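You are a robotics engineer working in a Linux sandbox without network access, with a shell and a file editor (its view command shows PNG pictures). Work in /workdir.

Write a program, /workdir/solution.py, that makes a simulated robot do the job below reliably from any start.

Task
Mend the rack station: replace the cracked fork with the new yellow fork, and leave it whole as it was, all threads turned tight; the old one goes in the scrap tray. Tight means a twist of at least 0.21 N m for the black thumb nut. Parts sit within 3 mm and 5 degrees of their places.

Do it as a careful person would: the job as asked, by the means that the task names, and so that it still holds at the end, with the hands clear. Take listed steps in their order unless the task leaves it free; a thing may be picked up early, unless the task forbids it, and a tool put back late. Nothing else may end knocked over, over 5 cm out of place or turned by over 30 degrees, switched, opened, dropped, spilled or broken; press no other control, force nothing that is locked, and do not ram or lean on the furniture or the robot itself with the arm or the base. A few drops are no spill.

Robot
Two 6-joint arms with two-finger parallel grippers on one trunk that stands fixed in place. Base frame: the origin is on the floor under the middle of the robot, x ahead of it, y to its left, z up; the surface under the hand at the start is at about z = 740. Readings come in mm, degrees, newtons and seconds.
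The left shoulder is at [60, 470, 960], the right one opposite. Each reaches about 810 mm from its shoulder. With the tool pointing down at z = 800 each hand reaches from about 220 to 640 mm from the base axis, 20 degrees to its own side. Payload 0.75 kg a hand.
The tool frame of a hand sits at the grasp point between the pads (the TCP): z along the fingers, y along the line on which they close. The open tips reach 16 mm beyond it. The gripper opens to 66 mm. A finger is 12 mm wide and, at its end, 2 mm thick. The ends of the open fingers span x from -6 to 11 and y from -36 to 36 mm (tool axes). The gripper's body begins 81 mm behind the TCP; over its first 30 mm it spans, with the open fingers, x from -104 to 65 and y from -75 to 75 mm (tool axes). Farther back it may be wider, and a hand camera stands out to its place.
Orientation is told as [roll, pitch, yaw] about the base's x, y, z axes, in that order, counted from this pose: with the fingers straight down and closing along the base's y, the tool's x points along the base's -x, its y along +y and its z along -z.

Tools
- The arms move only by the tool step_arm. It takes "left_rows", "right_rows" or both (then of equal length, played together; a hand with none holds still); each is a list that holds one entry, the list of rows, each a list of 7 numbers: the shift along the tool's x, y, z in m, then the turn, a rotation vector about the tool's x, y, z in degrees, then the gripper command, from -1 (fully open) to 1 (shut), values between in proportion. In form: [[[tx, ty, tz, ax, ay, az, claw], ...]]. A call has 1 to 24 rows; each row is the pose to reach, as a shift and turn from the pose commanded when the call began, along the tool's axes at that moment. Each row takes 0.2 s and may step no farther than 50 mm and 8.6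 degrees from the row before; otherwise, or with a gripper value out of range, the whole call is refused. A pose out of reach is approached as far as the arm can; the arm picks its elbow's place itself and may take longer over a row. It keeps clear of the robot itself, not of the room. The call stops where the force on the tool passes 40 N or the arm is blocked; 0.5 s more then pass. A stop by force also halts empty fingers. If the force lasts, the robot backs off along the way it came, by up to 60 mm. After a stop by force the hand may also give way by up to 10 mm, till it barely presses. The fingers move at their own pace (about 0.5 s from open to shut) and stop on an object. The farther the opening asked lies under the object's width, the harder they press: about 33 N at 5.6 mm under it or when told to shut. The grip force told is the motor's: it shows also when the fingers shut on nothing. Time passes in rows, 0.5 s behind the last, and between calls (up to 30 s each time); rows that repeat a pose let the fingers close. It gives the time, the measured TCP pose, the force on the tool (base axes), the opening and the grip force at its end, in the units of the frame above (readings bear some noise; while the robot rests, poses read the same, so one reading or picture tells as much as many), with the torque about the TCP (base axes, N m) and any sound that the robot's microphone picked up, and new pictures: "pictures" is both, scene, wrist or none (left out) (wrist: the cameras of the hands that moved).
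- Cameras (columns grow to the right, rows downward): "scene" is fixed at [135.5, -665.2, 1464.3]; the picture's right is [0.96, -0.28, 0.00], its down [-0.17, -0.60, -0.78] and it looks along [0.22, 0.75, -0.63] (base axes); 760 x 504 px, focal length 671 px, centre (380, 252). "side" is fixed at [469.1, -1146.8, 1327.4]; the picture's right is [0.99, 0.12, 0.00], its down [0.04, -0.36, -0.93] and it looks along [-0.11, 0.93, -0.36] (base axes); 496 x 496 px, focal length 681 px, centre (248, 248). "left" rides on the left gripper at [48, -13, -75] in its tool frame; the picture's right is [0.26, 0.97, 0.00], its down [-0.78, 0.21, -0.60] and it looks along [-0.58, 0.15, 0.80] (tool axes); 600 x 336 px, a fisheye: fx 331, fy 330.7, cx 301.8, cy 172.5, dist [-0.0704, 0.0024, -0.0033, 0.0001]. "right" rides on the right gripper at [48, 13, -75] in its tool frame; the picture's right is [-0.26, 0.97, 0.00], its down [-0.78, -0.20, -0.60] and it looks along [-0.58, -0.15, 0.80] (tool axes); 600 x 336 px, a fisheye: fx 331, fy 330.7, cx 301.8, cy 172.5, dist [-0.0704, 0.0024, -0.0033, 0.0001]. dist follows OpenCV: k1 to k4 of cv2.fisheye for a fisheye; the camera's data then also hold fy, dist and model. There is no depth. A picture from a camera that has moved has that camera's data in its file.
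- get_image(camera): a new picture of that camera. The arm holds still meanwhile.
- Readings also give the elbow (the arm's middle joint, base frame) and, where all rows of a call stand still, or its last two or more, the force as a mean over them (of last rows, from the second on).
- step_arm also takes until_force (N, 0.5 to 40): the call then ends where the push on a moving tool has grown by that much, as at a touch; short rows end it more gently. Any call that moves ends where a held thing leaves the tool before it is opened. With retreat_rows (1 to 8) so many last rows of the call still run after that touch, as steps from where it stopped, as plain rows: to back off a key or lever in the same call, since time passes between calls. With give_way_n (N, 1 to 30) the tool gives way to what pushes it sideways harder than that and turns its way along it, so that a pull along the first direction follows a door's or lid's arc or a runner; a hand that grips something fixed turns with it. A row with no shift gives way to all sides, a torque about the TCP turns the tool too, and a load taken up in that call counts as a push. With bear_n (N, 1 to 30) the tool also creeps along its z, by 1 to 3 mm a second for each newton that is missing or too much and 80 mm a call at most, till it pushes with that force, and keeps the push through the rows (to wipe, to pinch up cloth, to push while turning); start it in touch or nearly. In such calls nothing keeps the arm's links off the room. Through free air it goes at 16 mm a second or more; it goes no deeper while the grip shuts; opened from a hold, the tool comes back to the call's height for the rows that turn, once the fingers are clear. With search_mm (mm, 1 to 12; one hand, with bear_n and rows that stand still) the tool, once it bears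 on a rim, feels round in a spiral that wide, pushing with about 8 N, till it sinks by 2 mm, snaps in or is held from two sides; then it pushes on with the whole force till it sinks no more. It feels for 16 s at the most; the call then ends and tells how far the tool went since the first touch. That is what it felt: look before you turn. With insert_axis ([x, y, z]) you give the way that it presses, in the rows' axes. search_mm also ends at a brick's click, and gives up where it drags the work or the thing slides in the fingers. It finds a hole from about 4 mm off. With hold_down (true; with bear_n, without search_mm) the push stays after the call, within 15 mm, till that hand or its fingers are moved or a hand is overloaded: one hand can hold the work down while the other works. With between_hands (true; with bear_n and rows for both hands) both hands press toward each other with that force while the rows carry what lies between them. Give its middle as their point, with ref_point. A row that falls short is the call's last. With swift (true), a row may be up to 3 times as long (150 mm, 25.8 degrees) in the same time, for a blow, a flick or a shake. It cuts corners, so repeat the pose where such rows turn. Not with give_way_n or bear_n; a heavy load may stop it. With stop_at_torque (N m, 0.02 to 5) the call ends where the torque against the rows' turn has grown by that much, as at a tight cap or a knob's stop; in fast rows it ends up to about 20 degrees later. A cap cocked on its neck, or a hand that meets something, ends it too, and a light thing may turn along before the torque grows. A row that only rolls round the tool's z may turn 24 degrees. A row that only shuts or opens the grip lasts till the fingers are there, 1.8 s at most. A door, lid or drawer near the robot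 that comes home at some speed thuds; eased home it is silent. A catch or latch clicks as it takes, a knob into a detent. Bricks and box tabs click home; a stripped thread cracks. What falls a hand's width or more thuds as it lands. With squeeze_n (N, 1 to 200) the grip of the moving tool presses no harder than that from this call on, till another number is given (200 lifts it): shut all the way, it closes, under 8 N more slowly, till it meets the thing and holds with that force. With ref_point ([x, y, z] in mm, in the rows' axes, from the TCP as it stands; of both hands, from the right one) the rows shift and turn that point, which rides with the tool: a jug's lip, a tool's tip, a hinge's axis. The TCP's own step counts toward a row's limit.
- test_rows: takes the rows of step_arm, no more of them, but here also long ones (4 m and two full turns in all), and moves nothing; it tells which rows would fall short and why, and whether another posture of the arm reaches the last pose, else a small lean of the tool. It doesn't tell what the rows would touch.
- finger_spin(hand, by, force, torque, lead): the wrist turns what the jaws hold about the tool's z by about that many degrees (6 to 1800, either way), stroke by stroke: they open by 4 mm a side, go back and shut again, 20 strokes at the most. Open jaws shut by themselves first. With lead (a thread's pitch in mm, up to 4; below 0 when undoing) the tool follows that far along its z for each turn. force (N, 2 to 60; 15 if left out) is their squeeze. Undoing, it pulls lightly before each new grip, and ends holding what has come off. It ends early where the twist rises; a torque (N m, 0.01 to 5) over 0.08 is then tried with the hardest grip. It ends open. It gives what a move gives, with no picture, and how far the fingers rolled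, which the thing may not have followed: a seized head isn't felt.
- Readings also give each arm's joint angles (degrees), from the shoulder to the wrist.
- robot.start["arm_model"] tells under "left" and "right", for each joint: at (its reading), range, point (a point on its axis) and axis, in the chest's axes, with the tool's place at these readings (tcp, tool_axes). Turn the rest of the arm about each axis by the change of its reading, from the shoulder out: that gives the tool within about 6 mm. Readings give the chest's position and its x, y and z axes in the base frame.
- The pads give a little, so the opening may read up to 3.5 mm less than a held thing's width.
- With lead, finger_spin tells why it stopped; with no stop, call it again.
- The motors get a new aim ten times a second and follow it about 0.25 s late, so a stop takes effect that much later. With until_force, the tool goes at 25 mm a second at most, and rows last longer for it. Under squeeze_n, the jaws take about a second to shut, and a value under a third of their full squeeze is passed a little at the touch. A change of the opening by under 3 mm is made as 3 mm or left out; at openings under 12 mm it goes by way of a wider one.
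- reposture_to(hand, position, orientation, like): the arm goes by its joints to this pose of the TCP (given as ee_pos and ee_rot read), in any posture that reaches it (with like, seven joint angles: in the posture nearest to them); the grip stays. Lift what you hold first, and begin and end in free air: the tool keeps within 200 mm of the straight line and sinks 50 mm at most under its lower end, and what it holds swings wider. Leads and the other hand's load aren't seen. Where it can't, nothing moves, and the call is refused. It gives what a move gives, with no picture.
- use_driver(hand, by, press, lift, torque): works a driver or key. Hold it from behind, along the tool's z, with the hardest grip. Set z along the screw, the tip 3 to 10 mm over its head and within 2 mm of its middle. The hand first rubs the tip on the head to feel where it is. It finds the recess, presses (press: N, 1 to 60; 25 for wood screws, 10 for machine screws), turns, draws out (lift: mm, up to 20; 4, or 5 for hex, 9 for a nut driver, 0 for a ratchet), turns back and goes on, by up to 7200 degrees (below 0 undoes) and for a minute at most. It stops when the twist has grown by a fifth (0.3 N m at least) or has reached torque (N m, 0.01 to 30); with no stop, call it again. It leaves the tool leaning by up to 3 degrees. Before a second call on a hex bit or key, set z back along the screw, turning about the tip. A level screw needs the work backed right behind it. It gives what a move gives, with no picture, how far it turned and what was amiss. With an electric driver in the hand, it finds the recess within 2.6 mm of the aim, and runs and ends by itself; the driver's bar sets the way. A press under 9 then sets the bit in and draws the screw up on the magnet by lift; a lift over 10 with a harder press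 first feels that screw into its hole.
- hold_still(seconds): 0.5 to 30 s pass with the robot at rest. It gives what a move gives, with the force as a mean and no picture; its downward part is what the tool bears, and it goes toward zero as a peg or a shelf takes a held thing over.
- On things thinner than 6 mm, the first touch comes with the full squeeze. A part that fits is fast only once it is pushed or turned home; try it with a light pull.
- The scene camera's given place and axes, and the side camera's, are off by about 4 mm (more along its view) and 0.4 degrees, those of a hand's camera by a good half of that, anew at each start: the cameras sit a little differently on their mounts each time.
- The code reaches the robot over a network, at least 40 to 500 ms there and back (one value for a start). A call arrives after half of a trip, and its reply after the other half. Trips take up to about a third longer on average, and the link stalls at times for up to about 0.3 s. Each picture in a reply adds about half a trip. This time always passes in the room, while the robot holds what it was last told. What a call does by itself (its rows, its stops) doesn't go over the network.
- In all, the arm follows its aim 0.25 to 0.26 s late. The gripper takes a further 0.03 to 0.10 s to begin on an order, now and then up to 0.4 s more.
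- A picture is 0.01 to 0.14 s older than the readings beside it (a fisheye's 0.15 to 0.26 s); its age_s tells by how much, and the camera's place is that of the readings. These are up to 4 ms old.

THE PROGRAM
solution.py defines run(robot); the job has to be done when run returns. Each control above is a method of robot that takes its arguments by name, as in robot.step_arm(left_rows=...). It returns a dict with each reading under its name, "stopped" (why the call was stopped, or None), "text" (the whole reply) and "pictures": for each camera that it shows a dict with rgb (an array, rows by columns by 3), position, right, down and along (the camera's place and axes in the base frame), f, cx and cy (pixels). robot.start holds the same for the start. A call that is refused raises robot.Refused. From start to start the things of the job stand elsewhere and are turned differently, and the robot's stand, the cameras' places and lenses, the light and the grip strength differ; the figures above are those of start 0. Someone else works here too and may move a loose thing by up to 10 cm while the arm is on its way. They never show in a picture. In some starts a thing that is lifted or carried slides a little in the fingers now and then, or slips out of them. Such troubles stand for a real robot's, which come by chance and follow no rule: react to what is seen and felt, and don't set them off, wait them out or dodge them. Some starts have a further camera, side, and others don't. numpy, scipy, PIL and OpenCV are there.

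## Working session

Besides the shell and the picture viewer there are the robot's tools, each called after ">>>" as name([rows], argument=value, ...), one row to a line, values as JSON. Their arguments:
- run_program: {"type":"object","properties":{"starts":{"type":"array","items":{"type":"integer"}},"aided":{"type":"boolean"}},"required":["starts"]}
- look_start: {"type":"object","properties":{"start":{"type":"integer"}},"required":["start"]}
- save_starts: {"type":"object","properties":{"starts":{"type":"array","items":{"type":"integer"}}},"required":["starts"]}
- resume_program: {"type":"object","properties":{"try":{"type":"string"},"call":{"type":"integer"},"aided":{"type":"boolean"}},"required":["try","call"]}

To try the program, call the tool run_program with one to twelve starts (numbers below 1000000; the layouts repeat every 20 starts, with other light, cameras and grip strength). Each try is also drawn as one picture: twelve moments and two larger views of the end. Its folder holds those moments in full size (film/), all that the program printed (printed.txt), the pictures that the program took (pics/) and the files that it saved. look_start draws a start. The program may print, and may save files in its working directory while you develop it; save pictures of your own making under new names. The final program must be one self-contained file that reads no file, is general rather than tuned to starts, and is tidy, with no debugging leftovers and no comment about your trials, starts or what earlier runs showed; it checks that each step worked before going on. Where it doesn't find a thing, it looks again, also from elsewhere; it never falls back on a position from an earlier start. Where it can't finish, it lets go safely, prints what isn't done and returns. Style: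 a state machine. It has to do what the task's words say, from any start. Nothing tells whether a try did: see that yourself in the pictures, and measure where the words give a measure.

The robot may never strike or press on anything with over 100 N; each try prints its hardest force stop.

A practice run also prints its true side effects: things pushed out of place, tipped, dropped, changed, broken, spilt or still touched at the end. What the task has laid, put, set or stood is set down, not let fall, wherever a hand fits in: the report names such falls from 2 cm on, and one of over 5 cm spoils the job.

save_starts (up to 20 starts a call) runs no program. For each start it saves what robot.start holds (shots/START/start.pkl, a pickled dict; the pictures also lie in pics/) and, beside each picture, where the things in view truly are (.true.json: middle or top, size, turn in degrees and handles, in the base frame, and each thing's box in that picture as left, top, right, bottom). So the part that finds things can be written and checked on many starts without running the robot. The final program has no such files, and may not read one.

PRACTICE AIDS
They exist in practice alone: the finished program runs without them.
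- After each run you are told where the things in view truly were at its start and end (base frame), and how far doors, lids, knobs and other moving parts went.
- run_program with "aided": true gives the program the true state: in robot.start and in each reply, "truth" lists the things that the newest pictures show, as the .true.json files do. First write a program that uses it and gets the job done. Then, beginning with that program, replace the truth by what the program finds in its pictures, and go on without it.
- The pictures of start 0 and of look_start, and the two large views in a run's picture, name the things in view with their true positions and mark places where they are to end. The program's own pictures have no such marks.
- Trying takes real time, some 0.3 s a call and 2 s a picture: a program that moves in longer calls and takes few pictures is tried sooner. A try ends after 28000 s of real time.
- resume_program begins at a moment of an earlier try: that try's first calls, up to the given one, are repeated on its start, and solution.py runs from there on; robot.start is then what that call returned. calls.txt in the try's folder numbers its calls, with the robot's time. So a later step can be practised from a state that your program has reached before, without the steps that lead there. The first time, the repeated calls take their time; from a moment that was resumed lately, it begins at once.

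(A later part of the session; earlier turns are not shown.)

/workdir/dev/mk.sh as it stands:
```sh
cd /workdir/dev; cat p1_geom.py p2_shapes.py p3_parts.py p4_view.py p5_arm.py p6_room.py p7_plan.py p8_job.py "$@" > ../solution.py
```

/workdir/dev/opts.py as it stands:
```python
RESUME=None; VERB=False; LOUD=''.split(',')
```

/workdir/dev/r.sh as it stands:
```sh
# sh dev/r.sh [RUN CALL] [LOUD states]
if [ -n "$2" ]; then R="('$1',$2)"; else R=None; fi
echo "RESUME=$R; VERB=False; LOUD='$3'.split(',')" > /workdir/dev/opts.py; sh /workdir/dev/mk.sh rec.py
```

```bash
cd /workdir && sed -n 271,520p dev/p8_job.py; cat dev/rec.py
```

```text
                    return State.CHOOSE
            if height or arm.tool[2, 3] > (part.at @ grip)[2, 3] + 6:
                self.go(arm, raised(part.at @ grip, height), pace=10.0)
        if part in self.kit.nuts and part.place is Place.SEAT:
            return State.UNSCREW if self.move.goal is not Place.SEAT else State.TIGHTEN if part.run_down else State.RUN_DOWN
        if not arm.settle(arm.within_reach(part.at @ grip), 0.9, 1.2):
            raise Setback(f"the fingers don't get around {part.name}")
        return State.GRASP

    def shut_on(self):
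        part, arm = self.move.part, self.move.arm
        arm.fingers_to(0)
        if abs(arm.gap - part.width) > 3.5:
            arm.fingers_to(part.opening)
            raise Setback(f"the fingers missed {part.name}")

    def grasp(self):
        part, arm = self.move.part, self.move.arm
        self.shut_on()
        self.confirm(arm, self.look(arm), part, 0.5 if part.place is Place.SEAT else 1.5, 0.4)
        self.held = inv(arm.tool) @ part.at
        seated, part.place = part.place is Place.SEAT, Place.HAND
        if seated and part is self.kit.holder:
            self.draw(self.station[:3, :3] @ (-55, 0, 1.5), 7)
        else:
            self.draw((part.lift + 4 if seated else 16) * UP)
        return self.carry_state()

    def carry_state(self):
        if self.move.goal is not Place.SEAT:
            return State.SET_DOWN
        return State.SLIDE_IN if self.move.part is self.kit.holder else State.LOWER_ON

    def nut_height(self):
        return self.move.part.at[2, 3] - TABLE_Z - NUT_SEAT

    def take_nut_anew(self, twist):
        """Opens the fingers, turns the wrist there, measures how high the nut stands and grips it."""
        nut, arm = self.move.part, self.move.arm
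        if arm.claw > 0:
            arm.fingers_to(nut.opening)
        arm.roll(twist - arm.twist, rest=3)
        view = self.look(arm)
        at, _ = arm.sight(view, nut.group, nut.at, spread(0.3, 0.3, 2.5, 1, 1, 0.05), self.things(nut))
        if at is not None:
            nut.at = raised(nut.at, 0.7 * (at[2, 3] - nut.at[2, 3]))
        tool = nut.at @ self.move.grip
        if not arm.settle(tool @ rolled(yaw_of(inv(tool) @ arm.tool)), 1.3, 2.5):
            raise Setback(f"the fingers don't get around {nut.name}")
        self.shut_on()

    def turn_nut(self, angle, **options):
        """Turns the nut, clockwise above zero, by one stroke at most. Tells whether it stopped the hand."""
        nut, arm, way = self.move.part, self.move.arm, np.sign(angle)
        if arm.claw < 1 or way * (arm.twist + angle) > STROKE_END:
            self.take_nut_anew(-way * STROKE_END)
            if way > 0 and self.nut_height() > nut.rest - 2:
                self.go(arm, raised(arm.tool, -2), free=False)
        before = arm.twist
        reply = arm.roll(way * min(abs(angle), STROKE_END - way * before), **options)
        nut.at = raised(nut.at, min(PITCH * (before - arm.twist) / 360, nut.rest - self.nut_height()))
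        return bool(reply["stopped"])

    def leave_nut(self):
        arm = self.move.arm
        arm.fingers_to(self.move.part.opening)
        self.go(arm, raised(arm.tool, self.clear_height() + 10), pace=15.0, free=False)
        return State.CHOOSE

    def unscrew(self):
        nut, arm = self.move.part, self.move.arm
        nut.tight = nut.run_down = False
        for _ in range(14):
            self.turn_nut(-2 * STROKE_END)
            if self.nut_height() > nut.rest - 1.5:
                begin = arm.tool
                self.go(arm, raised(begin, 10), free=False)
                if arm.tool[2, 3] > begin[2, 3] + 4:
                    self.held, nut.place = inv(begin) @ nut.at, Place.HAND
                    self.draw(nut.lift * UP)
                    return State.SET_DOWN
                self.go(arm, begin, free=False)
        raise Setback(f"{nut.name} does not come off")

    def set_down(self):
        move, tray = self.move, self.kit.tray
        part, arm = move.part, move.arm
        self.look(arm)
        for _ in range(3):
            part.at = arm.tool @ self.held
            planner = Planner(part, self.kit, self.arms, self.station, self.ground)
            move.target = planner.put_away(arm, inv(self.held), move.goal, move.target)
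            self.travel(arm, raised(move.target, 60 if move.goal is Place.TRAY else 30) @ inv(self.held))
            view = self.look(arm)
            if move.goal is not Place.TRAY:
                break
            before = tray.at
            if not self.confirm(arm, view, tray):
                self.find(tray, chain([(view, arm.tool @ arm.mount)], self.sights()))
            move.target = tray.at @ inv(before) @ move.target
            if np.abs(between(before, tray.at)).max() < 10:
                break
        self.go(arm, self.holding(14), pace=8.0)
        self.look(arm)
        self.go(arm, self.holding(6), pace=2.0)
        if abs(self.press_down()) > 6:
            raise Setback(f"{part.name} does not come to stand")
        self.insist(arm, self.let_go(move.goal), part)
        return State.CHOOSE

    def lower_on(self):
        """Threads the part onto its pins or studs."""
        part, arm, seat = self.move.part, self.move.arm, self.move.target
        self.travel(arm, self.holding(part.lead + 30))
        self.look(arm)
        for attempt in range(12):
            self.go(arm, self.holding(part.lead + 12), pace=5.0)
            self.look(arm)
            self.go(arm, self.holding(part.lead + 4), pace=1.5)
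            if np.linalg.norm(self.off_target()[:2]) > 1.5 and attempt % 3 < 2:
                continue
            self.go(arm, self.holding(part.lead - 6), pace=0.55, free=False, wiggle=0.2 + 0.02 * attempt)
            self.look(arm)
            if self.off_target()[2] < part.lead - 2.8:
                break
        else:
            raise Setback(f"{part.name} does not go on")
        if self.press_down(part.rest, wiggle=0.15) > part.rest + 3:
            raise Setback(f"{part.name} sticks on its way down")
        part.tight = part.run_down = False
        view = self.let_go(Place.SEAT)
        part.at = raised(seat, part.rest)
        if not self.confirm(arm, view, part, 0.7):
            raise Setback(f"{part.name} is not on its seat")
        part.tight = part not in self.kit.nuts
        return State.CHOOSE

    def run_down(self):
        """Runs a nut down to just short of the bar, which rocks on the fork if one nut bears on it alone."""
        nut = self.move.part
        second = any(other.run_down for other in self.kit.nuts)
        for _ in range(18):
            rest = self.nut_height() - (-1.5 if second else FIRST_GAP)
            if rest < 0.2:
                break
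            if self.turn_nut(360 * rest / PITCH, stop_at_torque=TOUCH_TWIST):
                self.turn_nut(-130)
                if self.nut_height() < 2.5:
                    break
        else:
            raise Setback(f"{nut.name} does not run down")
        nut.run_down = True
        return self.leave_nut()

    def tighten(self):
        """Turns a nut down on the bar, then on in small steps until two readings in a row tell that it is tight."""
        nut, arm = self.move.part, self.move.arm
        if not any(self.turn_nut(160, pace=8.0, stop_at_torque=TOUCH_TWIST) for _ in range(7)):
            raise Setback(f"{nut.name} does not come to bear")
        for _ in range(5):
            twists = [0.0]
            while len(twists) < 14 and arm.gap > nut.width - 1.5:
                self.turn_nut(5 if twists[-1] < 0.25 else 3)
                twists.append(arm.resistance)
                if min(twists[-2:]) > TIGHT_TWIST - 0.03 and np.mean(twists[-2:]) > TIGHT_TWIST:
                    nut.tight, nut.at = True, self.station @ nut.seat
                    return self.leave_nut()
            self.take_nut_anew(wrap(arm.twist - 70, 180))
        raise Setback(f"{nut.name} does not get tight")

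    def slide_in(self):
        """Slides the holder's groove into the fork, feeling sideways and up and down where it doesn't go."""
        part, arm, fork = self.move.part, self.move.arm, self.kit.new_fork
        seat = self.move.target = fork.at @ inv(fork.seat) @ part.seat
        groove = np.array([0, 0, GROOVE_PLAY])

        def tool(x, side=0.0, height=0.0):
            return seat @ pose(groove + (x, side, height)) @ inv(self.held)

        def where():
            return (inv(seat) @ arm.tool @ self.held)[:3, 3] - groove

        def push_home():
            feels, wish, trim = iter(GROOVE_FEELS), np.zeros(2), np.zeros(2)
            while where()[0] < -1.5:
                before = where()[0]
                self.go(arm, tool(min(before + 11, 6), *wish + trim), pace=0.9, free=False, wiggle=0.15)
                trim = np.clip(trim + 0.6 * (wish - where()[1:]), -3, 3)
                if where()[0] < min(before + 4, -1.5):
                    wish = next(feels, None)
                    if wish is None:
                        return False
                    self.go(arm, tool(where()[0] - 4, *wish + trim), pace=1.5, free=False)
            return True

        self.travel(arm, tool(-62, 0, 13))
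        self.look(arm)
        for _ in range(3):
            self.go(arm, tool(-46), pace=4.0)
            self.look(arm)
            arm.settle(tool(-38), 1.2, 1.0)
            if push_home():
                break
        else:
            raise Setback(f"{part.name} does not go into the fork")
        self.go(arm, tool(4), pace=1.0, free=False, wiggle=0.15)
        self.press_down()
        part.tight = False
        view = self.let_go(Place.SEAT)
        if not self.confirm(arm, view, part, 2.0) or np.linalg.norm(between(seat, part.at)[:2]) > 2.5:
            raise Setback(f"{part.name} is not on its seat")
        part.tight = True
        return State.CHOOSE

    def inspect(self):
        return State.RETIRE

    def recover(self):
        """Draws the hand back from where things went wrong."""
        if self.setbacks > MAX_SETBACKS:
            return State.RETIRE
        if self.move is None:
            return State.SURVEY if self.ground is None else State.CHOOSE
        part, arm = self.move.part, self.move.arm
        if part.place is not Place.HAND:
            arm.fingers_to(part.opening)
            self.go(arm, raised(arm.tool, 50), pace=10.0, free=False)
            return State.CHOOSE
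        if part is self.kit.holder and self.move.goal is Place.SEAT:
            self.go(arm, pose(self.station[:3, :3] @ (-45, 0, 0)) @ arm.tool, pace=4.0, free=False)
        self.go(arm, raised(arm.tool, 40), pace=4.0, free=False)
        if self.move.goal is Place.SEAT:
            self.move.goal = Place.TABLE
        return State.SET_DOWN

    def retire(self):
        for arm in self.arms:
            self.park(arm)
        return State.DONE


def run(robot):
    Job(robot).run()


# ---- development wrapper ----
import pickle as _pk, traceback as _tb, sys as _sys, io as _io, os as _os, glob as _glob, time as _time
np.set_printoptions(precision=1,suppress=True,linewidth=200)
_out=open('out.txt','w')
class _Rec:
    def __init__(s,r,start,n0=0): s.__dict__.update(r=r,start=start,log=[('start',{},start)],n0=n0,last=r.start,seen={})
    @property
    def n(s): return s.n0+len(s.log)-1
    def __getattr__(s,n):
        a=getattr(s.r,n)
        if n=='Refused': return a
        def f(**k):
            res=a(**k); s.log.append((n,k,res)); s.__dict__['last']={**s.last,**res}
            if res.get('stopped') and 'torque grew' not in res['stopped'] or res.get('sound'): say('  !',str(res.get('stopped'))[:90],res.get('sound') or '')
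            if 'out of reach' in res.get('text',''): say('  ! out of reach')
            return res
        return f
def say(*a): print(REC.n,*[('%.2f'%x if isinstance(x,(float,np.floating)) else x) for x in a],file=_out,flush=True)
def _nm(J,shape): return {BASE:'base',NUT:'nut',BAR:'bar',OLD_FORK:'old',NEW_FORK:'new',HOLDER:'holder',TRAY:'tray'}.get(shape,'fingers')
_TN={'old':'cracked fork','new':'yellow fork','bar':'clamp bar','nut':'black thumb nut','holder':'empty tool holder','tray':'scrap tray'}
def _truth(J,part,at):
    T=REC.last.get('truth') or []; S0=getattr(J,'S0',None)
    c=[t for t in T if t['name']==_TN[_nm(J,part.shape)]]
    if not c or S0 is None: return ''
    mid=carry(S0@inv(J.station)@at,part.shape.middle); t=min(c,key=lambda t:np.linalg.norm(t['centre']-mid))
    return 'true-belief %s yaw %.0f tilt %.0f/%.0f'%(np.round(t['centre']-mid).astype(int),wrap(t['yaw']+90-yaw_of(S0@inv(J.station)@at),180) if part.period else 0,t['tilt'],tilt_of(at))
def _odd(J):
    r=[]
    for t in REC.last.get('truth',[]):
        c=[p for p in J.kit.all if _TN[_nm(J,p.shape)]==t['name'] and p.at is not None and p.place is not Place.LOST]
        if t['name'] in _TN.values() and not any(np.linalg.norm(carry(J.S0@inv(J.station)@p.at,p.shape.middle)-t['centre'])<5 and t['tilt']<5 for p in c):
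            r.append('%s %s yaw %d tilt %d'%(t['name'],carry(inv(J.S0),t['centre']).astype(int),t['yaw'],t['tilt']))
    return r
def _patch(cls,name):
    def deco(f):
        old=getattr(cls,name); setattr(cls,name,lambda *a,**k:f(old,*a,**k))
    return deco
@_patch(Arm,'sight')
def _(old,arm,view,group,at,*a,**k):
    t0=arm.tool; r=old(arm,view,group,at,*a,**k); nm=_nm(JOB,group[0][0]); d=between(t0,arm.tool)
    if nm=='base':
        if r[1].count>20 and (r[1].score<.42 or np.abs(d).max()>2 and STATE not in('SURVEY','APPROACH')) or VERB: say('  see',arm.side[0],r[1].score,r[1].count,d)
    elif nm=='nut' and STATE in LOUD and a and a[0][2,2]>4: say('  gauge',r[1].score,r[1].count,'h',float(JOB.nut_height()),'saw',None if r[0] is None else float(r[0][2,3]-836))
    elif r[0] is None or r[1].score<.5 or np.abs(between(at,r[0])).max()>2.5 or VERB: say('  '+nm,r[1].score,r[1].count,None if r[0] is None else between(at,r[0])[[0,1,5]],d if np.abs(d).max()>1 else '')
    return r
@_patch(Job,'watch_load')
def _(old,J,arm,view,load):
    h=J.held; old(J,arm,view,load); d=between(h,J.held); back=inv(arm.tool@arm.mount); at=inv(arm.mount)@J.held
    e=Edges(view,load.group,at,[(s,back@p) for s,p in J.things()]); sc=e.score(at)
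    if VERB or sc<.45 or np.abs(d).max()>2.5: say('  held',sc,len(e.points),d,_truth(J,load,arm.tool@J.held))
@_patch(Job,'pick_out')
def _(old,J,view,camera,group,*a,**k):
    r=old(J,view,camera,group,*a,**k); (VERB or STATE!='SURVEY' or STATE in LOUD) and say('  pick',_nm(J,group[0][0]),r[1],None if r[0] is None else (r[0][:2,3],round(yaw_of(r[0])))); return r
def _rel(J):
    m=J.move; arm=m.arm
    if m.part.place is Place.HAND: return 'part',between(pose(),inv(m.target)@arm.tool@J.held)
    return 'tool',between(pose(),inv(m.part.at@m.grip)@arm.tool)[:3]
@_patch(Job,'go')
def _(old,J,arm,target,**k):
    try: old(J,arm,target,**k)
    finally:
        if (VERB or STATE in LOUD) and J.move and k.get('pace',30)<3: say('  go' if k.get('free') is False else '  fly',_rel(J)[1],'lag %.1f'%between(arm.tool,target)[2],'Fz %.0f'%arm.force[2])
@_patch(Arm,'settle')
def _(old,arm,target,*a,**k):
    n=REC.n; r=old(arm,target,*a,**k)
    if VERB or REC.n-n>5: say('  settle',REC.n-n,between(arm.tool,target))
    return r
@_patch(Arm,'roll')
def _(old,arm,angle,*a,**k):
    t=arm.twist; r=old(arm,angle,*a,**k)
    if arm.gap<35 and (VERB or STATE in LOUD): say('  roll %.0f got %.1f'%(angle,arm.twist-t),'T',float(arm.resistance),'e5 %.1f'%yaw_of(inv(arm.read)@arm.aim),'z',float((inv(JOB.station)@arm.tool)[2,3]),'gap',arm.gap)
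    return r
def _objects(J): return dict([('robot',J.robot),('job',J),('kit',J.kit)]+[(a.side,a) for a in J.arms]+[(p.name,p) for p in J.kit.all])
_SKIP=('robot','chain','shape','grips','cloud','arms','kit','all','seat','width','opening','lead_','rest','period','tint','top','name')
def _snap(J,state):
    objs=_objects(J); ids={id(o):k for k,o in objs.items()}
    data={k:{a:(('MOVE',vars(v)) if isinstance(v,Move) else ('PLACE',v.name) if isinstance(v,Place) else v) for a,v in vars(o).items() if a not in _SKIP and not (a=='lead' and isinstance(o,Part))} for k,o in objs.items() if k not in('robot','kit')}
    class P(_pk.Pickler):
        def persistent_id(s,o): return ids.get(id(o)) or ('@'+o.name if isinstance(o,Place) else None)
    b=_io.BytesIO(); P(b).dump(data); SNAPS[REC.n]=(state.name,b.getvalue())
def _restore(J,blob):
    objs=_objects(J)
    class U(_pk.Unpickler):
        def persistent_load(s,k): return Place[k[1:]] if k[0]=='@' else objs[k]
    for k,d in U(_io.BytesIO(blob)).load().items():
        for a,v in d.items(): setattr(objs[k],a,Move(**v[1]) if isinstance(v,tuple) and v and isinstance(v[0],str) and v[0]=='MOVE' else Place[v[1]] if isinstance(v,tuple) and v and isinstance(v[0],str) and v[0]=='PLACE' else v)
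def _state(st):
    @_patch(Job,st.name.lower())
    def _(old,J):
        global STATE
        STATE=st.name; _snap(J,st); m=J.move; t0=_time.process_time()
        if st.name=='APPROACH':
            gi=[i for i,q in enumerate(m.part.grips) if np.allclose(q,m.grip)]
            say('==',m.part.name,m.arm.side,'grip',gi,'~%.0f'%tilt_of(m.grip),'%.0f'%m.arm.chain.stretch(J.station@m.part.seat@m.grip),m.part.place.name,'->',m.goal.name,(inv(J.station)@m.target)[:2,3],'t=%d'%REC.last['time_s'])
        elif st.name not in('CHOOSE','GRASP','SET_DOWN','UNSCREW','SURVEY'): say(st.name)
        try: r=old(J)
        except Exception as e: say('  SETBACK',repr(e)[:200]); raise
        finally:
            if st.name=='SEARCH' and hasattr(J,'S0'): say('  truth',_odd(J))
        if st.name=='SURVEY':
            tr={t['name']:t for t in REC.start.get('truth',[])}
            if 'clamp bar' in tr: J.S0=upright(*tr['clamp bar']['centre'][:2],740)
            cv2.imwrite('ground.png',np.clip(Relief(J.ground,J.things()).heights[0]-740,0,127).astype(np.uint8)[::-1,::-1]*2)
        if st.name in('LOWER_ON','SLIDE_IN') and _truth(J,m.part,m.part.at): say('  placed',between(m.target,m.part.at),_truth(J,m.part,m.part.at))
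        if _time.process_time()-t0>25: say('  cpu',_time.process_time()-t0)
        return r
for _s in State:
    if _s.name!='DONE': _state(_s)
SNAPS={}; STATE=''; EXP=None; FIX=lambda J:None
exec(open('/workdir/dev/opts.py').read())
def run(robot):
    global REC,JOB
    try:
        if RESUME:
            old=_pk.load(open(_glob.glob('/workdir/runs/%s*/snaps.pkl'%RESUME[0])[0],'rb')); name,blob=old['snaps'][RESUME[1]]
            SNAPS.update({k:v for k,v in old['snaps'].items() if k<RESUME[1]})
            REC=_Rec(robot,old['start'],RESUME[1]); JOB=Job(REC); _restore(JOB,blob); FIX(JOB); EXP(JOB) if EXP else JOB.run(State[name])
        else:
            REC=_Rec(robot,robot.start); JOB=Job(REC); JOB.run()
        say('END t=%d setbacks %d'%(REC.last['time_s'],JOB.setbacks))
    except Exception: say(_tb.format_exc()); print(_tb.format_exc()[-900:])
    finally:
        _pk.dump(dict(start=REC.start,snaps=SNAPS),open('snaps.pkl','wb')); _pk.dump([None]*REC.n0+REC.log,open('log.pkl','wb'))
```

```bash
cd /workdir && sh dev/r.sh "" "" && python -c "import ast;ast.parse(open('solution.py').read())" && cat dev/o.sh
```

```text
sed 's/  */ /g; s/\.0,/,/g; s/\.0\]/]/g; s/\[ /[/g; s/ \]/]/g; s/(the readings.*//; s/the force on the tool passed its limit/FORCE/' /workdir/runs/$1*/out.txt | cut -c1-${2:-170}
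```

>>> run_program(starts=[3,4,8,9,10,11], aided=true)

```text
start 3: the program ran to its end; ended at 768 s after 363 calls; force stops 0; side effects: none; picture: runs/034_start3/film.png
truly, at the start (base frame, mm): yellow fork middle [359.0, 84.0, 747.0], turned -91.0 degrees; clamp bar middle [455.0, -60.0, 830.0], turned -90.0 degrees; empty tool holder middle [395.0, -60.0, 831.0], turned -90.0 degrees; black thumb nut middle [455.0, -12.0, 845.0], turned -90.0 degrees; black thumb nut middle [455.0, -108.0, 845.0], turned -90.0 degrees; cracked fork middle [425.0, -60.0, 817.0], turned -90.0 degrees; fork scrap top [440.0, -260.0, 744.0], turned -90.0 degrees; scrap tray middle [440.0, -260.0, 752.0], turned -90.0 degrees; long sanding strip middle [460.0, -430.0, 763.0], turned 0.0 degrees; flange disc middle [355.0, -430.0, 744.0], turned -90.0 degrees; long sanding strip middle [460.0, -468.0, 763.0], turned 0.0 degrees; long sanding strip middle [460.0, -506.0, 763.0], turned 0.0 degrees; rack station leaflet middle [637.0, -60.0, 873.0], turned -90.0 degrees; flange disc middle [355.0, -520.0, 744.0], turned -90.0 degrees; long strip rack middle [460.0, -525.0, 747.0], turned -90.0 degrees; long sanding strip middle [460.0, -544.0, 763.0], turned 0.0 degrees
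truly, at the end (base frame, mm): yellow fork middle [425.0, -60.0, 817.0], turned -90.0 degrees; clamp bar middle [455.0, -61.0, 830.0], turned -90.0 degrees; empty tool holder middle [261.0, -344.0, 802.0], turned -89.0 degrees; black thumb nut middle [317.0, -183.0, 749.0], turned 1.0 degrees; black thumb nut middle [366.0, -148.0, 749.0], turned -48.0 degrees; cracked fork middle [446.0, -259.0, 751.0], turned -89.0 degrees; fork scrap top [440.0, -260.0, 744.0], turned -90.0 degrees; flange disc middle [355.0, -430.0, 744.0], turned -90.0 degrees; long sanding strip middle [460.0, -430.0, 763.0], turned 0.0 degrees; flange disc middle [355.0, -520.0, 744.0], turned -90.0 degrees; long sanding strip middle [460.0, -468.0, 763.0], turned 0.0 degrees; scrap tray middle [440.0, -260.0, 752.0], turned -90.0 degrees; long sanding strip middle [460.0, -506.0, 763.0], turned 0.0 degrees; long sanding strip middle [460.0, -544.0, 763.0], turned 0.0 degrees; slotted hub middle [345.0, -610.0, 758.0], turned -90.0 degrees; long strip rack middle [460.0, -525.0, 747.0], turned -90.0 degrees
approach: the fingers don't get around the left nut
approach: the fingers don't get around the left nut
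approach: the fingers don't get around the left nut

start 4: the program ran to its end; ended at 1141 s after 528 calls; force stops 0; side effects: none; picture: runs/034_start4/film.png
truly, at the start (base frame, mm): yellow fork middle [355.0, 196.0, 747.0], turned 100.0 degrees; clamp bar middle [405.0, -10.0, 830.0], turned -90.0 degrees; empty tool holder middle [345.0, -10.0, 831.0], turned -90.0 degrees; black thumb nut middle [405.0, 38.0, 845.0], turned -90.0 degrees; black thumb nut middle [405.0, -58.0, 845.0], turned -90.0 degrees; cracked fork middle [375.0, -10.0, 817.0], turned -90.0 degrees; fork scrap top [390.0, -210.0, 744.0], turned -90.0 degrees; scrap tray middle [390.0, -210.0, 752.0], turned -90.0 degrees; rack station leaflet middle [587.0, -10.0, 873.0], turned -90.0 degrees; long sanding strip middle [410.0, -380.0, 763.0], turned 0.0 degrees; flange disc middle [305.0, -380.0, 744.0], turned -90.0 degrees; long sanding strip middle [410.0, -418.0, 763.0], turned 0.0 degrees; long sanding strip middle [410.0, -456.0, 763.0], turned 0.0 degrees; flange disc middle [305.0, -470.0, 744.0], turned -90.0 degrees
truly, at the end (base frame, mm): yellow fork middle [375.0, -11.0, 817.0], turned -90.0 degrees; clamp bar middle [405.0, -9.0, 830.0], turned -90.0 degrees; empty tool holder middle [346.0, -10.0, 831.0], turned -91.0 degrees; black thumb nut middle [405.0, 38.0, 845.0], turned -27.0 degrees; black thumb nut middle [405.0, -58.0, 845.0], turned -76.0 degrees; cracked fork middle [391.0, -208.0, 751.0], turned -93.0 degrees; fork scrap top [390.0, -210.0, 744.0], turned -90.0 degrees; flange disc middle [305.0, -380.0, 744.0], turned -90.0 degrees; flange disc middle [305.0, -470.0, 744.0], turned -90.0 degrees; long sanding strip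 middle [410.0, -380.0, 763.0], turned 0.0 degrees; long sanding strip middle [410.0, -418.0, 763.0], turned 0.0 degrees; long sanding strip middle [410.0, -456.0, 763.0], turned 0.0 degrees; scrap tray middle [390.0, -210.0, 752.0], turned -90.0 degrees; slotted hub middle [295.0, -560.0, 758.0], turned -90.0 degrees; long sanding strip middle [410.0, -494.0, 763.0], turned 0.0 degrees; long strip rack middle [410.0, -475.0, 747.0], turned -90.0 degrees

start 8: the program ran to its end; ended at 1197 s after 529 calls; force stops 0; side effects: none; picture: runs/034_start8/film.png
truly, at the start (base frame, mm): yellow fork middle [399.0, 42.0, 747.0], turned -124.0 degrees; clamp bar middle [405.0, -110.0, 830.0], turned -90.0 degrees; empty tool holder middle [345.0, -110.0, 831.0], turned -90.0 degrees; black thumb nut middle [405.0, -62.0, 845.0], turned -90.0 degrees; black thumb nut middle [405.0, -158.0, 845.0], turned -90.0 degrees; cracked fork middle [375.0, -110.0, 817.0], turned -90.0 degrees; fork scrap top [390.0, -310.0, 744.0], turned -90.0 degrees; scrap tray middle [390.0, -310.0, 752.0], turned -90.0 degrees; rack station leaflet middle [587.0, -110.0, 873.0], turned -90.0 degrees; long sanding strip middle [410.0, -480.0, 763.0], turned 0.0 degrees; flange disc middle [305.0, -480.0, 744.0], turned -90.0 degrees; long sanding strip middle [410.0, -518.0, 763.0], turned 0.0 degrees; long sanding strip middle [410.0, -556.0, 763.0], turned 0.0 degrees
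truly, at the end (base frame, mm): yellow fork middle [375.0, -110.0, 817.0], turned -90.0 degrees; clamp bar middle [406.0, -111.0, 830.0], turned -90.0 degrees; empty tool holder middle [346.0, -110.0, 831.0], turned -94.0 degrees; black thumb nut middle [405.0, -62.0, 845.0], turned -47.0 degrees; black thumb nut middle [405.0, -158.0, 846.0], turned -140.0 degrees; cracked fork middle [386.0, -310.0, 751.0], turned -90.0 degrees; fork scrap top [390.0, -310.0, 744.0], turned -90.0 degrees; scrap tray middle [390.0, -310.0, 752.0], turned -90.0 degrees; flange disc middle [305.0, -480.0, 744.0], turned -90.0 degrees; long sanding strip middle [410.0, -480.0, 763.0], turned 0.0 degrees; long sanding strip middle [410.0, -518.0, 763.0], turned 0.0 degrees; flange disc middle [305.0, -570.0, 744.0], turned -90.0 degrees; long sanding strip middle [410.0, -556.0, 763.0], turned 0.0 degrees; long strip rack middle [410.0, -575.0, 747.0], turned -90.0 degrees; long sanding strip middle [410.0, -594.0, 763.0], turned 0.0 degrees; slotted hub middle [295.0, -660.0, 758.0], turned -90.0 degrees

start 9: the program ran to its end; ended at 1204 s after 558 calls; force stops 0; side effects: none; picture: runs/034_start9/film.png
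truly, at the start (base frame, mm): yellow fork middle [360.0, 143.0, 747.0], turned -91.0 degrees; clamp bar middle [405.0, -10.0, 830.0], turned -90.0 degrees; empty tool holder middle [345.0, -10.0, 831.0], turned -90.0 degrees; black thumb nut middle [405.0, 38.0, 845.0], turned -90.0 degrees; black thumb nut middle [405.0, -58.0, 845.0], turned -90.0 degrees; cracked fork middle [375.0, -10.0, 817.0], turned -90.0 degrees; fork scrap top [390.0, -210.0, 744.0], turned -90.0 degrees; scrap tray middle [390.0, -210.0, 752.0], turned -90.0 degrees; rack station leaflet middle [587.0, -10.0, 873.0], turned -90.0 degrees; long sanding strip middle [410.0, -380.0, 763.0], turned 0.0 degrees; flange disc middle [305.0, -380.0, 744.0], turned -90.0 degrees; long sanding strip middle [410.0, -418.0, 763.0], turned 0.0 degrees; long sanding strip middle [410.0, -456.0, 763.0], turned 0.0 degrees; flange disc middle [305.0, -470.0, 744.0], turned -90.0 degrees; long strip rack middle [410.0, -475.0, 747.0], turned -90.0 degrees; long sanding strip middle [410.0, -494.0, 763.0], turned 0.0 degrees
truly, at the end (base frame, mm): yellow fork middle [375.0, -10.0, 817.0], turned -90.0 degrees; clamp bar middle [405.0, -11.0, 830.0], turned -90.0 degrees; empty tool holder middle [345.0, -10.0, 831.0], turned -92.0 degrees; black thumb nut middle [405.0, 38.0, 845.0], turned -56.0 degrees; black thumb nut middle [405.0, -58.0, 846.0], turned 25.0 degrees; cracked fork middle [394.0, -211.0, 751.0], turned -90.0 degrees; fork scrap top [392.0, -210.0, 744.0], turned -90.0 degrees; flange disc middle [305.0, -380.0, 744.0], turned -90.0 degrees; long sanding strip middle [410.0, -380.0, 763.0], turned 0.0 degrees; flange disc middle [305.0, -470.0, 744.0], turned -90.0 degrees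; long sanding strip middle [410.0, -418.0, 763.0], turned 0.0 degrees; scrap tray middle [392.0, -210.0, 752.0], turned -90.0 degrees; long sanding strip middle [410.0, -456.0, 763.0], turned 0.0 degrees; long sanding strip middle [410.0, -494.0, 763.0], turned 0.0 degrees; slotted hub middle [295.0, -560.0, 758.0], turned -90.0 degrees; long strip rack middle [410.0, -475.0, 747.0], turned -90.0 degrees
approach: the yellow fork is not where it was
lower_on: the yellow fork has left the hand

start 10: the program ran to its end; ended at 1043 s after 524 calls; force stops 0; side effects: none; picture: runs/034_start10/film.png
truly, at the start (base frame, mm): yellow fork middle [400.0, 101.0, 747.0], turned 113.0 degrees; clamp bar middle [455.0, -60.0, 830.0], turned -90.0 degrees; empty tool holder middle [395.0, -60.0, 831.0], turned -90.0 degrees; black thumb nut middle [455.0, -12.0, 845.0], turned -90.0 degrees; black thumb nut middle [455.0, -108.0, 845.0], turned -90.0 degrees; cracked fork middle [425.0, -60.0, 817.0], turned -90.0 degrees; fork scrap top [440.0, -260.0, 744.0], turned -90.0 degrees; scrap tray middle [440.0, -260.0, 752.0], turned -90.0 degrees; rack station leaflet middle [637.0, -60.0, 873.0], turned -90.0 degrees; long sanding strip middle [460.0, -430.0, 763.0], turned 0.0 degrees; flange disc middle [355.0, -430.0, 744.0], turned -90.0 degrees; long sanding strip middle [460.0, -468.0, 763.0], turned 0.0 degrees; long sanding strip middle [460.0, -506.0, 763.0], turned 0.0 degrees; flange disc middle [355.0, -520.0, 744.0], turned -90.0 degrees; long strip rack middle [460.0, -525.0, 747.0], turned -90.0 degrees; long sanding strip middle [460.0, -544.0, 763.0], turned 0.0 degrees
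truly, at the end (base frame, mm): yellow fork middle [425.0, -60.0, 817.0], turned -90.0 degrees; clamp bar middle [455.0, -61.0, 830.0], turned -90.0 degrees; empty tool holder middle [396.0, -60.0, 831.0], turned -89.0 degrees; black thumb nut middle [455.0, -12.0, 845.0], turned -6.0 degrees; black thumb nut middle [455.0, -108.0, 846.0], turned -129.0 degrees; cracked fork middle [444.0, -260.0, 751.0], turned -89.0 degrees; fork scrap top [442.0, -260.0, 744.0], turned -90.0 degrees; flange disc middle [355.0, -430.0, 744.0], turned -90.0 degrees; scrap tray middle [442.0, -260.0, 752.0], turned -90.0 degrees; flange disc middle [355.0, -520.0, 744.0], turned -90.0 degrees; long sanding strip middle [460.0, -430.0, 763.0], turned 0.0 degrees; long sanding strip middle [460.0, -468.0, 763.0], turned 0.0 degrees; long sanding strip middle [460.0, -506.0, 763.0], turned 0.0 degrees; slotted hub middle [345.0, -610.0, 758.0], turned -90.0 degrees; long sanding strip middle [460.0, -544.0, 763.0], turned 0.0 degrees; long strip rack middle [460.0, -525.0, 747.0], turned -90.0 degrees

start 11: the program ran to its end; ended at 1243 s after 540 calls; force stops 0; side effects: none; picture: runs/034_start11/film.png
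truly, at the start (base frame, mm): yellow fork middle [416.0, 124.0, 747.0], turned 19.0 degrees; clamp bar middle [405.0, -60.0, 830.0], turned -90.0 degrees; empty tool holder middle [345.0, -60.0, 831.0], turned -90.0 degrees; black thumb nut middle [405.0, -12.0, 845.0], turned -90.0 degrees; black thumb nut middle [405.0, -108.0, 845.0], turned -90.0 degrees; cracked fork middle [375.0, -60.0, 817.0], turned -90.0 degrees; fork scrap top [390.0, -260.0, 744.0], turned -90.0 degrees; scrap tray middle [390.0, -260.0, 752.0], turned -90.0 degrees; rack station leaflet middle [587.0, -60.0, 873.0], turned -90.0 degrees; long sanding strip middle [410.0, -430.0, 763.0], turned 0.0 degrees; flange disc middle [305.0, -430.0, 744.0], turned -90.0 degrees
truly, at the end (base frame, mm): yellow fork middle [375.0, -60.0, 817.0], turned -90.0 degrees; clamp bar middle [406.0, -61.0, 830.0], turned -90.0 degrees; empty tool holder middle [345.0, -60.0, 831.0], turned -88.0 degrees; black thumb nut middle [405.0, -12.0, 845.0], turned -138.0 degrees; black thumb nut middle [405.0, -108.0, 846.0], turned -116.0 degrees; cracked fork middle [394.0, -259.0, 751.0], turned -89.0 degrees; fork scrap top [390.0, -260.0, 744.0], turned -90.0 degrees; flange disc middle [305.0, -430.0, 744.0], turned -90.0 degrees; scrap tray middle [390.0, -260.0, 752.0], turned -90.0 degrees; long sanding strip middle [410.0, -430.0, 763.0], turned 0.0 degrees; long sanding strip middle [410.0, -468.0, 763.0], turned 0.0 degrees; flange disc middle [305.0, -520.0, 744.0], turned -90.0 degrees; long sanding strip middle [410.0, -506.0, 763.0], turned 0.0 degrees; long sanding strip middle [410.0, -544.0, 763.0], turned 0.0 degrees; long strip rack middle [410.0, -525.0, 747.0], turned -90.0 degrees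; slotted hub middle [295.0, -610.0, 758.0], turned -90.0 degrees
```

```bash
cd /workdir && for s in 3 9 10; do echo "--- $s"; sh dev/o.sh 034_start$s; done
```

```text
--- 3
8 == the tool holder right grip [0] ~0 545 SEAT -> TABLE [-195.5 -284.7] t=13
42 == the right nut right grip [] ~0 551 SEAT -> TABLE [-90.2 -89.9] t=86
103 == the left nut right grip [] ~3 607 SEAT -> TABLE [-150.2 -119.8] t=211
171 == the clamp bar left grip [4] ~28 590 SEAT -> TABLE [30.3 165.] t=368
200 == the cracked fork right grip [0] ~20 521 SEAT -> TRAY [19.1 -196.5] t=428
220 tray 1.00 34 [-0. -4.5 0.9] 
228 == the yellow fork left grip [4] ~32 601 TABLE -> TABLE [-119.9 59.2] t=480
250 == the yellow fork right grip [0] ~20 521 TABLE -> SEAT [0. 0.] t=516
262 LOWER_ON
278 placed [0.9 0.4 0. -0. -0. 0.2] true-belief [-1 0 0] yaw -0 tilt 0/0
278 == the clamp bar left grip [4] ~28 590 TABLE -> SEAT [0. 0.] t=567
294 LOWER_ON
306 placed [0.8 -0.4 0. -0. -0. -0.1] true-belief [-1 -1 0] yaw 0 tilt 0/0
306 == the left nut right grip [2] ~24 533 TABLE -> SEAT [-0. 48.] t=625
315 ! out of reach
317 ! out of reach
325 settle 8 [1.3 6.4 4.4 1.8 -1.7 0.6]
325 SETBACK Setback("the fingers don't get around the left nut")
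325 RECOVER
327 == the left nut right grip [2] ~24 533 TABLE -> SEAT [-0. 48.] t=678
330 nut 0.91 68 [9.2 -2.5 -0.] 
342 settle 8 [7.3 11.3 6.4 3.2 -2.7 0.4]
342 SETBACK Setback("the fingers don't get around the left nut")
342 RECOVER
344 == the left nut right grip [2] ~24 533 TABLE -> SEAT [-0. 48.] t=720
360 settle 8 [6.9 10.4 5.5 2.8 -2.5 0.7]
360 SETBACK Setback("the fingers don't get around the left nut")
360 RECOVER
360 RETIRE
363 END t=768 setbacks 3
--- 9
11 == the tool holder right grip [4] ~0 545 SEAT -> TABLE [-180.5 -284.7] t=20
41 == the right nut right grip [] ~0 543 SEAT -> TABLE [-135.2 -104.7] t=85
105 == the left nut left grip [] ~0 571 SEAT -> TABLE [30.4 209.9] t=227
168 == the clamp bar left grip [4] ~28 524 SEAT -> TABLE [-74.6 225.1] t=370
194 bar 0.93 206 [-3.5 0.3 -0.] [0. 0.7 2.2 0.6 0. 0.1]
194 == the cracked fork right grip [0] ~20 525 SEAT -> TRAY [18.5 -200.3] t=419
219 == the yellow fork left grip [0] ~20 558 TABLE -> SEAT [0. 0.] t=464
224 new 0.96 148 [-0.5 4.5 -0.1] 
226 new 0.01 199 None 
226 SETBACK Setback('the yellow fork is not where it was')
226 RECOVER
228 SEARCH
230 pick new 0.87 (array([321.1, 103.9]), -1)
230 truth []
230 == the yellow fork left grip [0] ~20 558 TABLE -> SEAT [0. 0.] t=486
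233 new 0.97 148 [-0.9 4. -1.] 
243 LOWER_ON
244 ! stopped in row 6 (left hand): the held thing left the tool; the commanded pose is now the 
244 SETBACK Setback('the yellow fork has left the hand')
244 RECOVER
246 SEARCH
248 pick new 0.87 (array([318.4, 110.4]), 0)
248 truth []
248 == the yellow fork left grip [0] ~20 558 TABLE -> SEAT [0. 0.] t=525
251 new 0.97 155 [-1. 4.4 -1.] 
260 LOWER_ON
273 placed [0.4 -0.3 0. 0. -0. -0.1] true-belief [0 0 0] yaw 0 tilt 0/0
273 == the clamp bar left grip [4] ~28 524 TABLE -> SEAT [0. 0.] t=575
290 LOWER_ON
294 held 0.67 210 [3.3 -0.4 -3.1 0.1 -0.5 0.2] true-belief [1 -1 1] yaw -0 tilt 1/0
304 placed [0.3 -0.5 0. -0. 0. 0.4] true-belief [0 -1 0] yaw 1 tilt 0/0
304 == the left nut left grip [3] ~24 486 TABLE -> SEAT [0. 48.] t=644
318 LOWER_ON
331 placed [0.1 0.9 8. -0. 0. 0.] true-belief [0 -1 0] yaw 0 tilt 0/0
331 == the left nut left grip [] ~0 571 SEAT -> SEAT [0. 48.] t=695
338 RUN_DOWN
368 == the right nut right grip [0] ~0 546 TABLE -> SEAT [0. -48.] t=781
380 LOWER_ON
393 placed [-0.2 -0.1 8. 0. -0. -0.] true-belief [0 0 0] yaw 0 tilt 0/0
393 == the right nut right grip [] ~0 543 SEAT -> SEAT [0. -48.] t=827
400 RUN_DOWN
446 == the left nut left grip [] ~0 571 SEAT -> SEAT [0. 48.] t=953
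455 TIGHTEN
482 == the right nut right grip [] ~0 543 SEAT -> SEAT [0. -48.] t=1036
492 TIGHTEN
514 == the tool holder right grip [4] ~0 545 TABLE -> SEAT [-60. 0.] t=1088
527 SLIDE_IN
556 placed [-0.1 0.1 0. -0. 0. -0.1] true-belief [0 0 1] yaw -2 tilt 0/0
556 INSPECT
556 RETIRE
558 END t=1203 setbacks 2
--- 10
9 == the tool holder right grip [0] ~0 541 SEAT -> TABLE [-182.9 -283.1] t=15
36 == the right nut right grip [] ~0 546 SEAT -> TABLE [-90.9 -89.1] t=70
97 == the left nut right grip [] ~5 598 SEAT -> TABLE [-151.2 -118.4] t=193
151 held 0.71 59 [0.2 -0.1 -1.8 0.1 3.8 -0.] true-belief [0 0 1] yaw 0 tilt 9/5
154 held 0.36 59 [0. 0. 0. 0. 0. 0.] true-belief [0 0 0] yaw 0 tilt 4/0
156 held 0.32 59 [0. 0. 0. 0. 0. 0.] true-belief [0 1 -1] yaw 0 tilt 4/0
162 == the clamp bar left grip [4] ~28 578 SEAT -> TABLE [32.2 209.7] t=336
189 == the cracked fork right grip [0] ~20 518 SEAT -> TRAY [17.2 -200.5] t=390
214 == the yellow fork left grip [4] ~32 592 TABLE -> TABLE [-161.9 49.5] t=431
238 == the yellow fork right grip [0] ~20 518 TABLE -> SEAT [0. 0.] t=474
250 LOWER_ON
264 placed [0.7 0.2 0. -0. -0. 0.1] true-belief [-1 0 0] yaw -0 tilt 0/0
264 == the clamp bar left grip [4] ~28 578 TABLE -> SEAT [0. 0.] t=525
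279 LOWER_ON
292 placed [0.9 -0.5 0. -0. 0. 0.1] true-belief [0 0 0] yaw -0 tilt 0/0
292 == the left nut right grip [2] ~24 529 TABLE -> SEAT [0. 48.] t=581
304 LOWER_ON
318 placed [-0.2 -0. 8. 0. -0. -0.] true-belief [0 0 -1] yaw 0 tilt 0/0
318 == the left nut right grip [] ~4 600 SEAT -> SEAT [0. 48.] t=625
325 RUN_DOWN
358 == the right nut right grip [0] ~0 550 TABLE -> SEAT [-0. -48.] t=715
372 LOWER_ON
385 placed [-0.2 -0.3 8. 0. -0. -0.] true-belief [0 0 0] yaw 0 tilt 0/0
385 == the right nut right grip [] ~0 546 SEAT -> SEAT [-0. -48.] t=768
392 RUN_DOWN
434 == the left nut right grip [] ~5 598 SEAT -> SEAT [0. 48.] t=866
441 TIGHTEN
464 == the right nut right grip [] ~0 546 SEAT -> SEAT [-0. -48.] t=929
472 TIGHTEN
490 == the tool holder right grip [0] ~0 541 TABLE -> SEAT [-60. 0.] t=963
501 SLIDE_IN
522 placed [0.4 0. 0. 0. 0. -0.1] true-belief [0 0 1] yaw 1 tilt 0/0
522 INSPECT
522 RETIRE
524 END t=1042 setbacks 0
```

```bash
cd /workdir && for s in 4 8 11; do echo "--- $s"; sh dev/o.sh 034_start$s | grep -v '^[0-9]* =='; done
```

```text
--- 4
28 held 0.57 194 [-10.7 -0.8 -0.1 0.7 -10. 0.1] true-belief [0 0 1] yaw -2 tilt 11/11
212 tray 0.99 21 [0. 0.1 -3.2] 
224 new 0.77 132 [3. 0.6 -0.6] 
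232 LOWER_ON
246 placed [0.4 -0.4 0. 0. -0. -0.] true-belief [0 -1 0] yaw 0 tilt 0/0
262 LOWER_ON
275 placed [-0.3 0.4 0. 0. -0. 0.1] true-belief [0 1 0] yaw -0 tilt 0/0
289 LOWER_ON
305 placed [-0.2 0.3 8. -0. -0. 0.] true-belief [0 0 0] yaw 0 tilt 0/0
312 RUN_DOWN
354 LOWER_ON
363 held 0.77 62 [0.3 -0.1 0.4 0.1 2.6 -0.] true-belief [0 0 0] yaw 0 tilt 4/2
373 placed [-0.2 -0.8 8. 0. -0. -0.] true-belief [0 1 0] yaw 0 tilt 0/0
380 RUN_DOWN
443 TIGHTEN
476 TIGHTEN
509 SLIDE_IN
526 placed [0.3 0.1 -0. -0. -0. -0.2] true-belief [0 0 1] yaw -1 tilt 0/0
526 INSPECT
526 RETIRE
528 END t=1141 setbacks 0
--- 8
180 held 0.74 217 [-0.2 0.2 1. -1. 3.6 0.3] true-belief [0 0 1] yaw -1 tilt 5/5
208 tray 1.00 35 [-0. -5.9 -0.2] 
255 LOWER_ON
259 held 0.86 217 [0.6 0.1 3. -0.2 4.2 -0.1] true-belief [0 1 0] yaw -0 tilt 5/5
269 placed [0.3 0.4 0. -0. 0. 0.4] true-belief [0 0 0] yaw -0 tilt 0/0
284 LOWER_ON
297 placed [0.7 -0.3 0. -0. 0. 0.1] true-belief [0 -1 0] yaw -0 tilt 0/0
309 LOWER_ON
323 placed [-1. 0.1 8. -0. -0. 0.] true-belief [1 0 0] yaw 0 tilt 0/0
330 RUN_DOWN
375 LOWER_ON
388 placed [-0.4 0.2 8. -0. -0. -0.] true-belief [0 0 0] yaw 0 tilt 0/0
395 RUN_DOWN
447 TIGHTEN
478 TIGHTEN
508 SLIDE_IN
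527 placed [0.3 0.4 0. 0. 0. -0.] true-belief [0 0 1] yaw -4 tilt 0/0
527 INSPECT
527 RETIRE
529 END t=1196 setbacks 0
--- 11
213 tray 1.00 34 [0. -3.8 0.4] 
234 LOWER_ON
251 placed [-0.4 -0.3 0. -0. -0. 0.2] true-belief [0 0 0] yaw 1 tilt 0/0
267 LOWER_ON
284 placed [0.6 -0.5 0. -0. 0. 0.1] true-belief [0 -1 0] yaw -0 tilt 0/0
298 LOWER_ON
319 placed [-1. -0.1 8. 0. -0. 0.] true-belief [1 0 0] yaw 0 tilt 0/0
326 RUN_DOWN
370 nut 0.49 59 [0.1 -0.4 0.] 
371 LOWER_ON
376 held 0.74 59 [-1.1 0. 0.5 -0.1 -3.9 -0.] true-belief [0 0 1] yaw 0 tilt 1/4
384 placed [-0.8 0.2 8. -0. -0. -0.] true-belief [1 0 0] yaw 0 tilt 0/0
391 RUN_DOWN
446 TIGHTEN
486 TIGHTEN
518 SLIDE_IN
538 placed [0.8 0. 0. -0. 0. -0.] true-belief [0 1 2] yaw 2 tilt 0/0
538 INSPECT
538 RETIRE
540 END t=1243 setbacks 0
```

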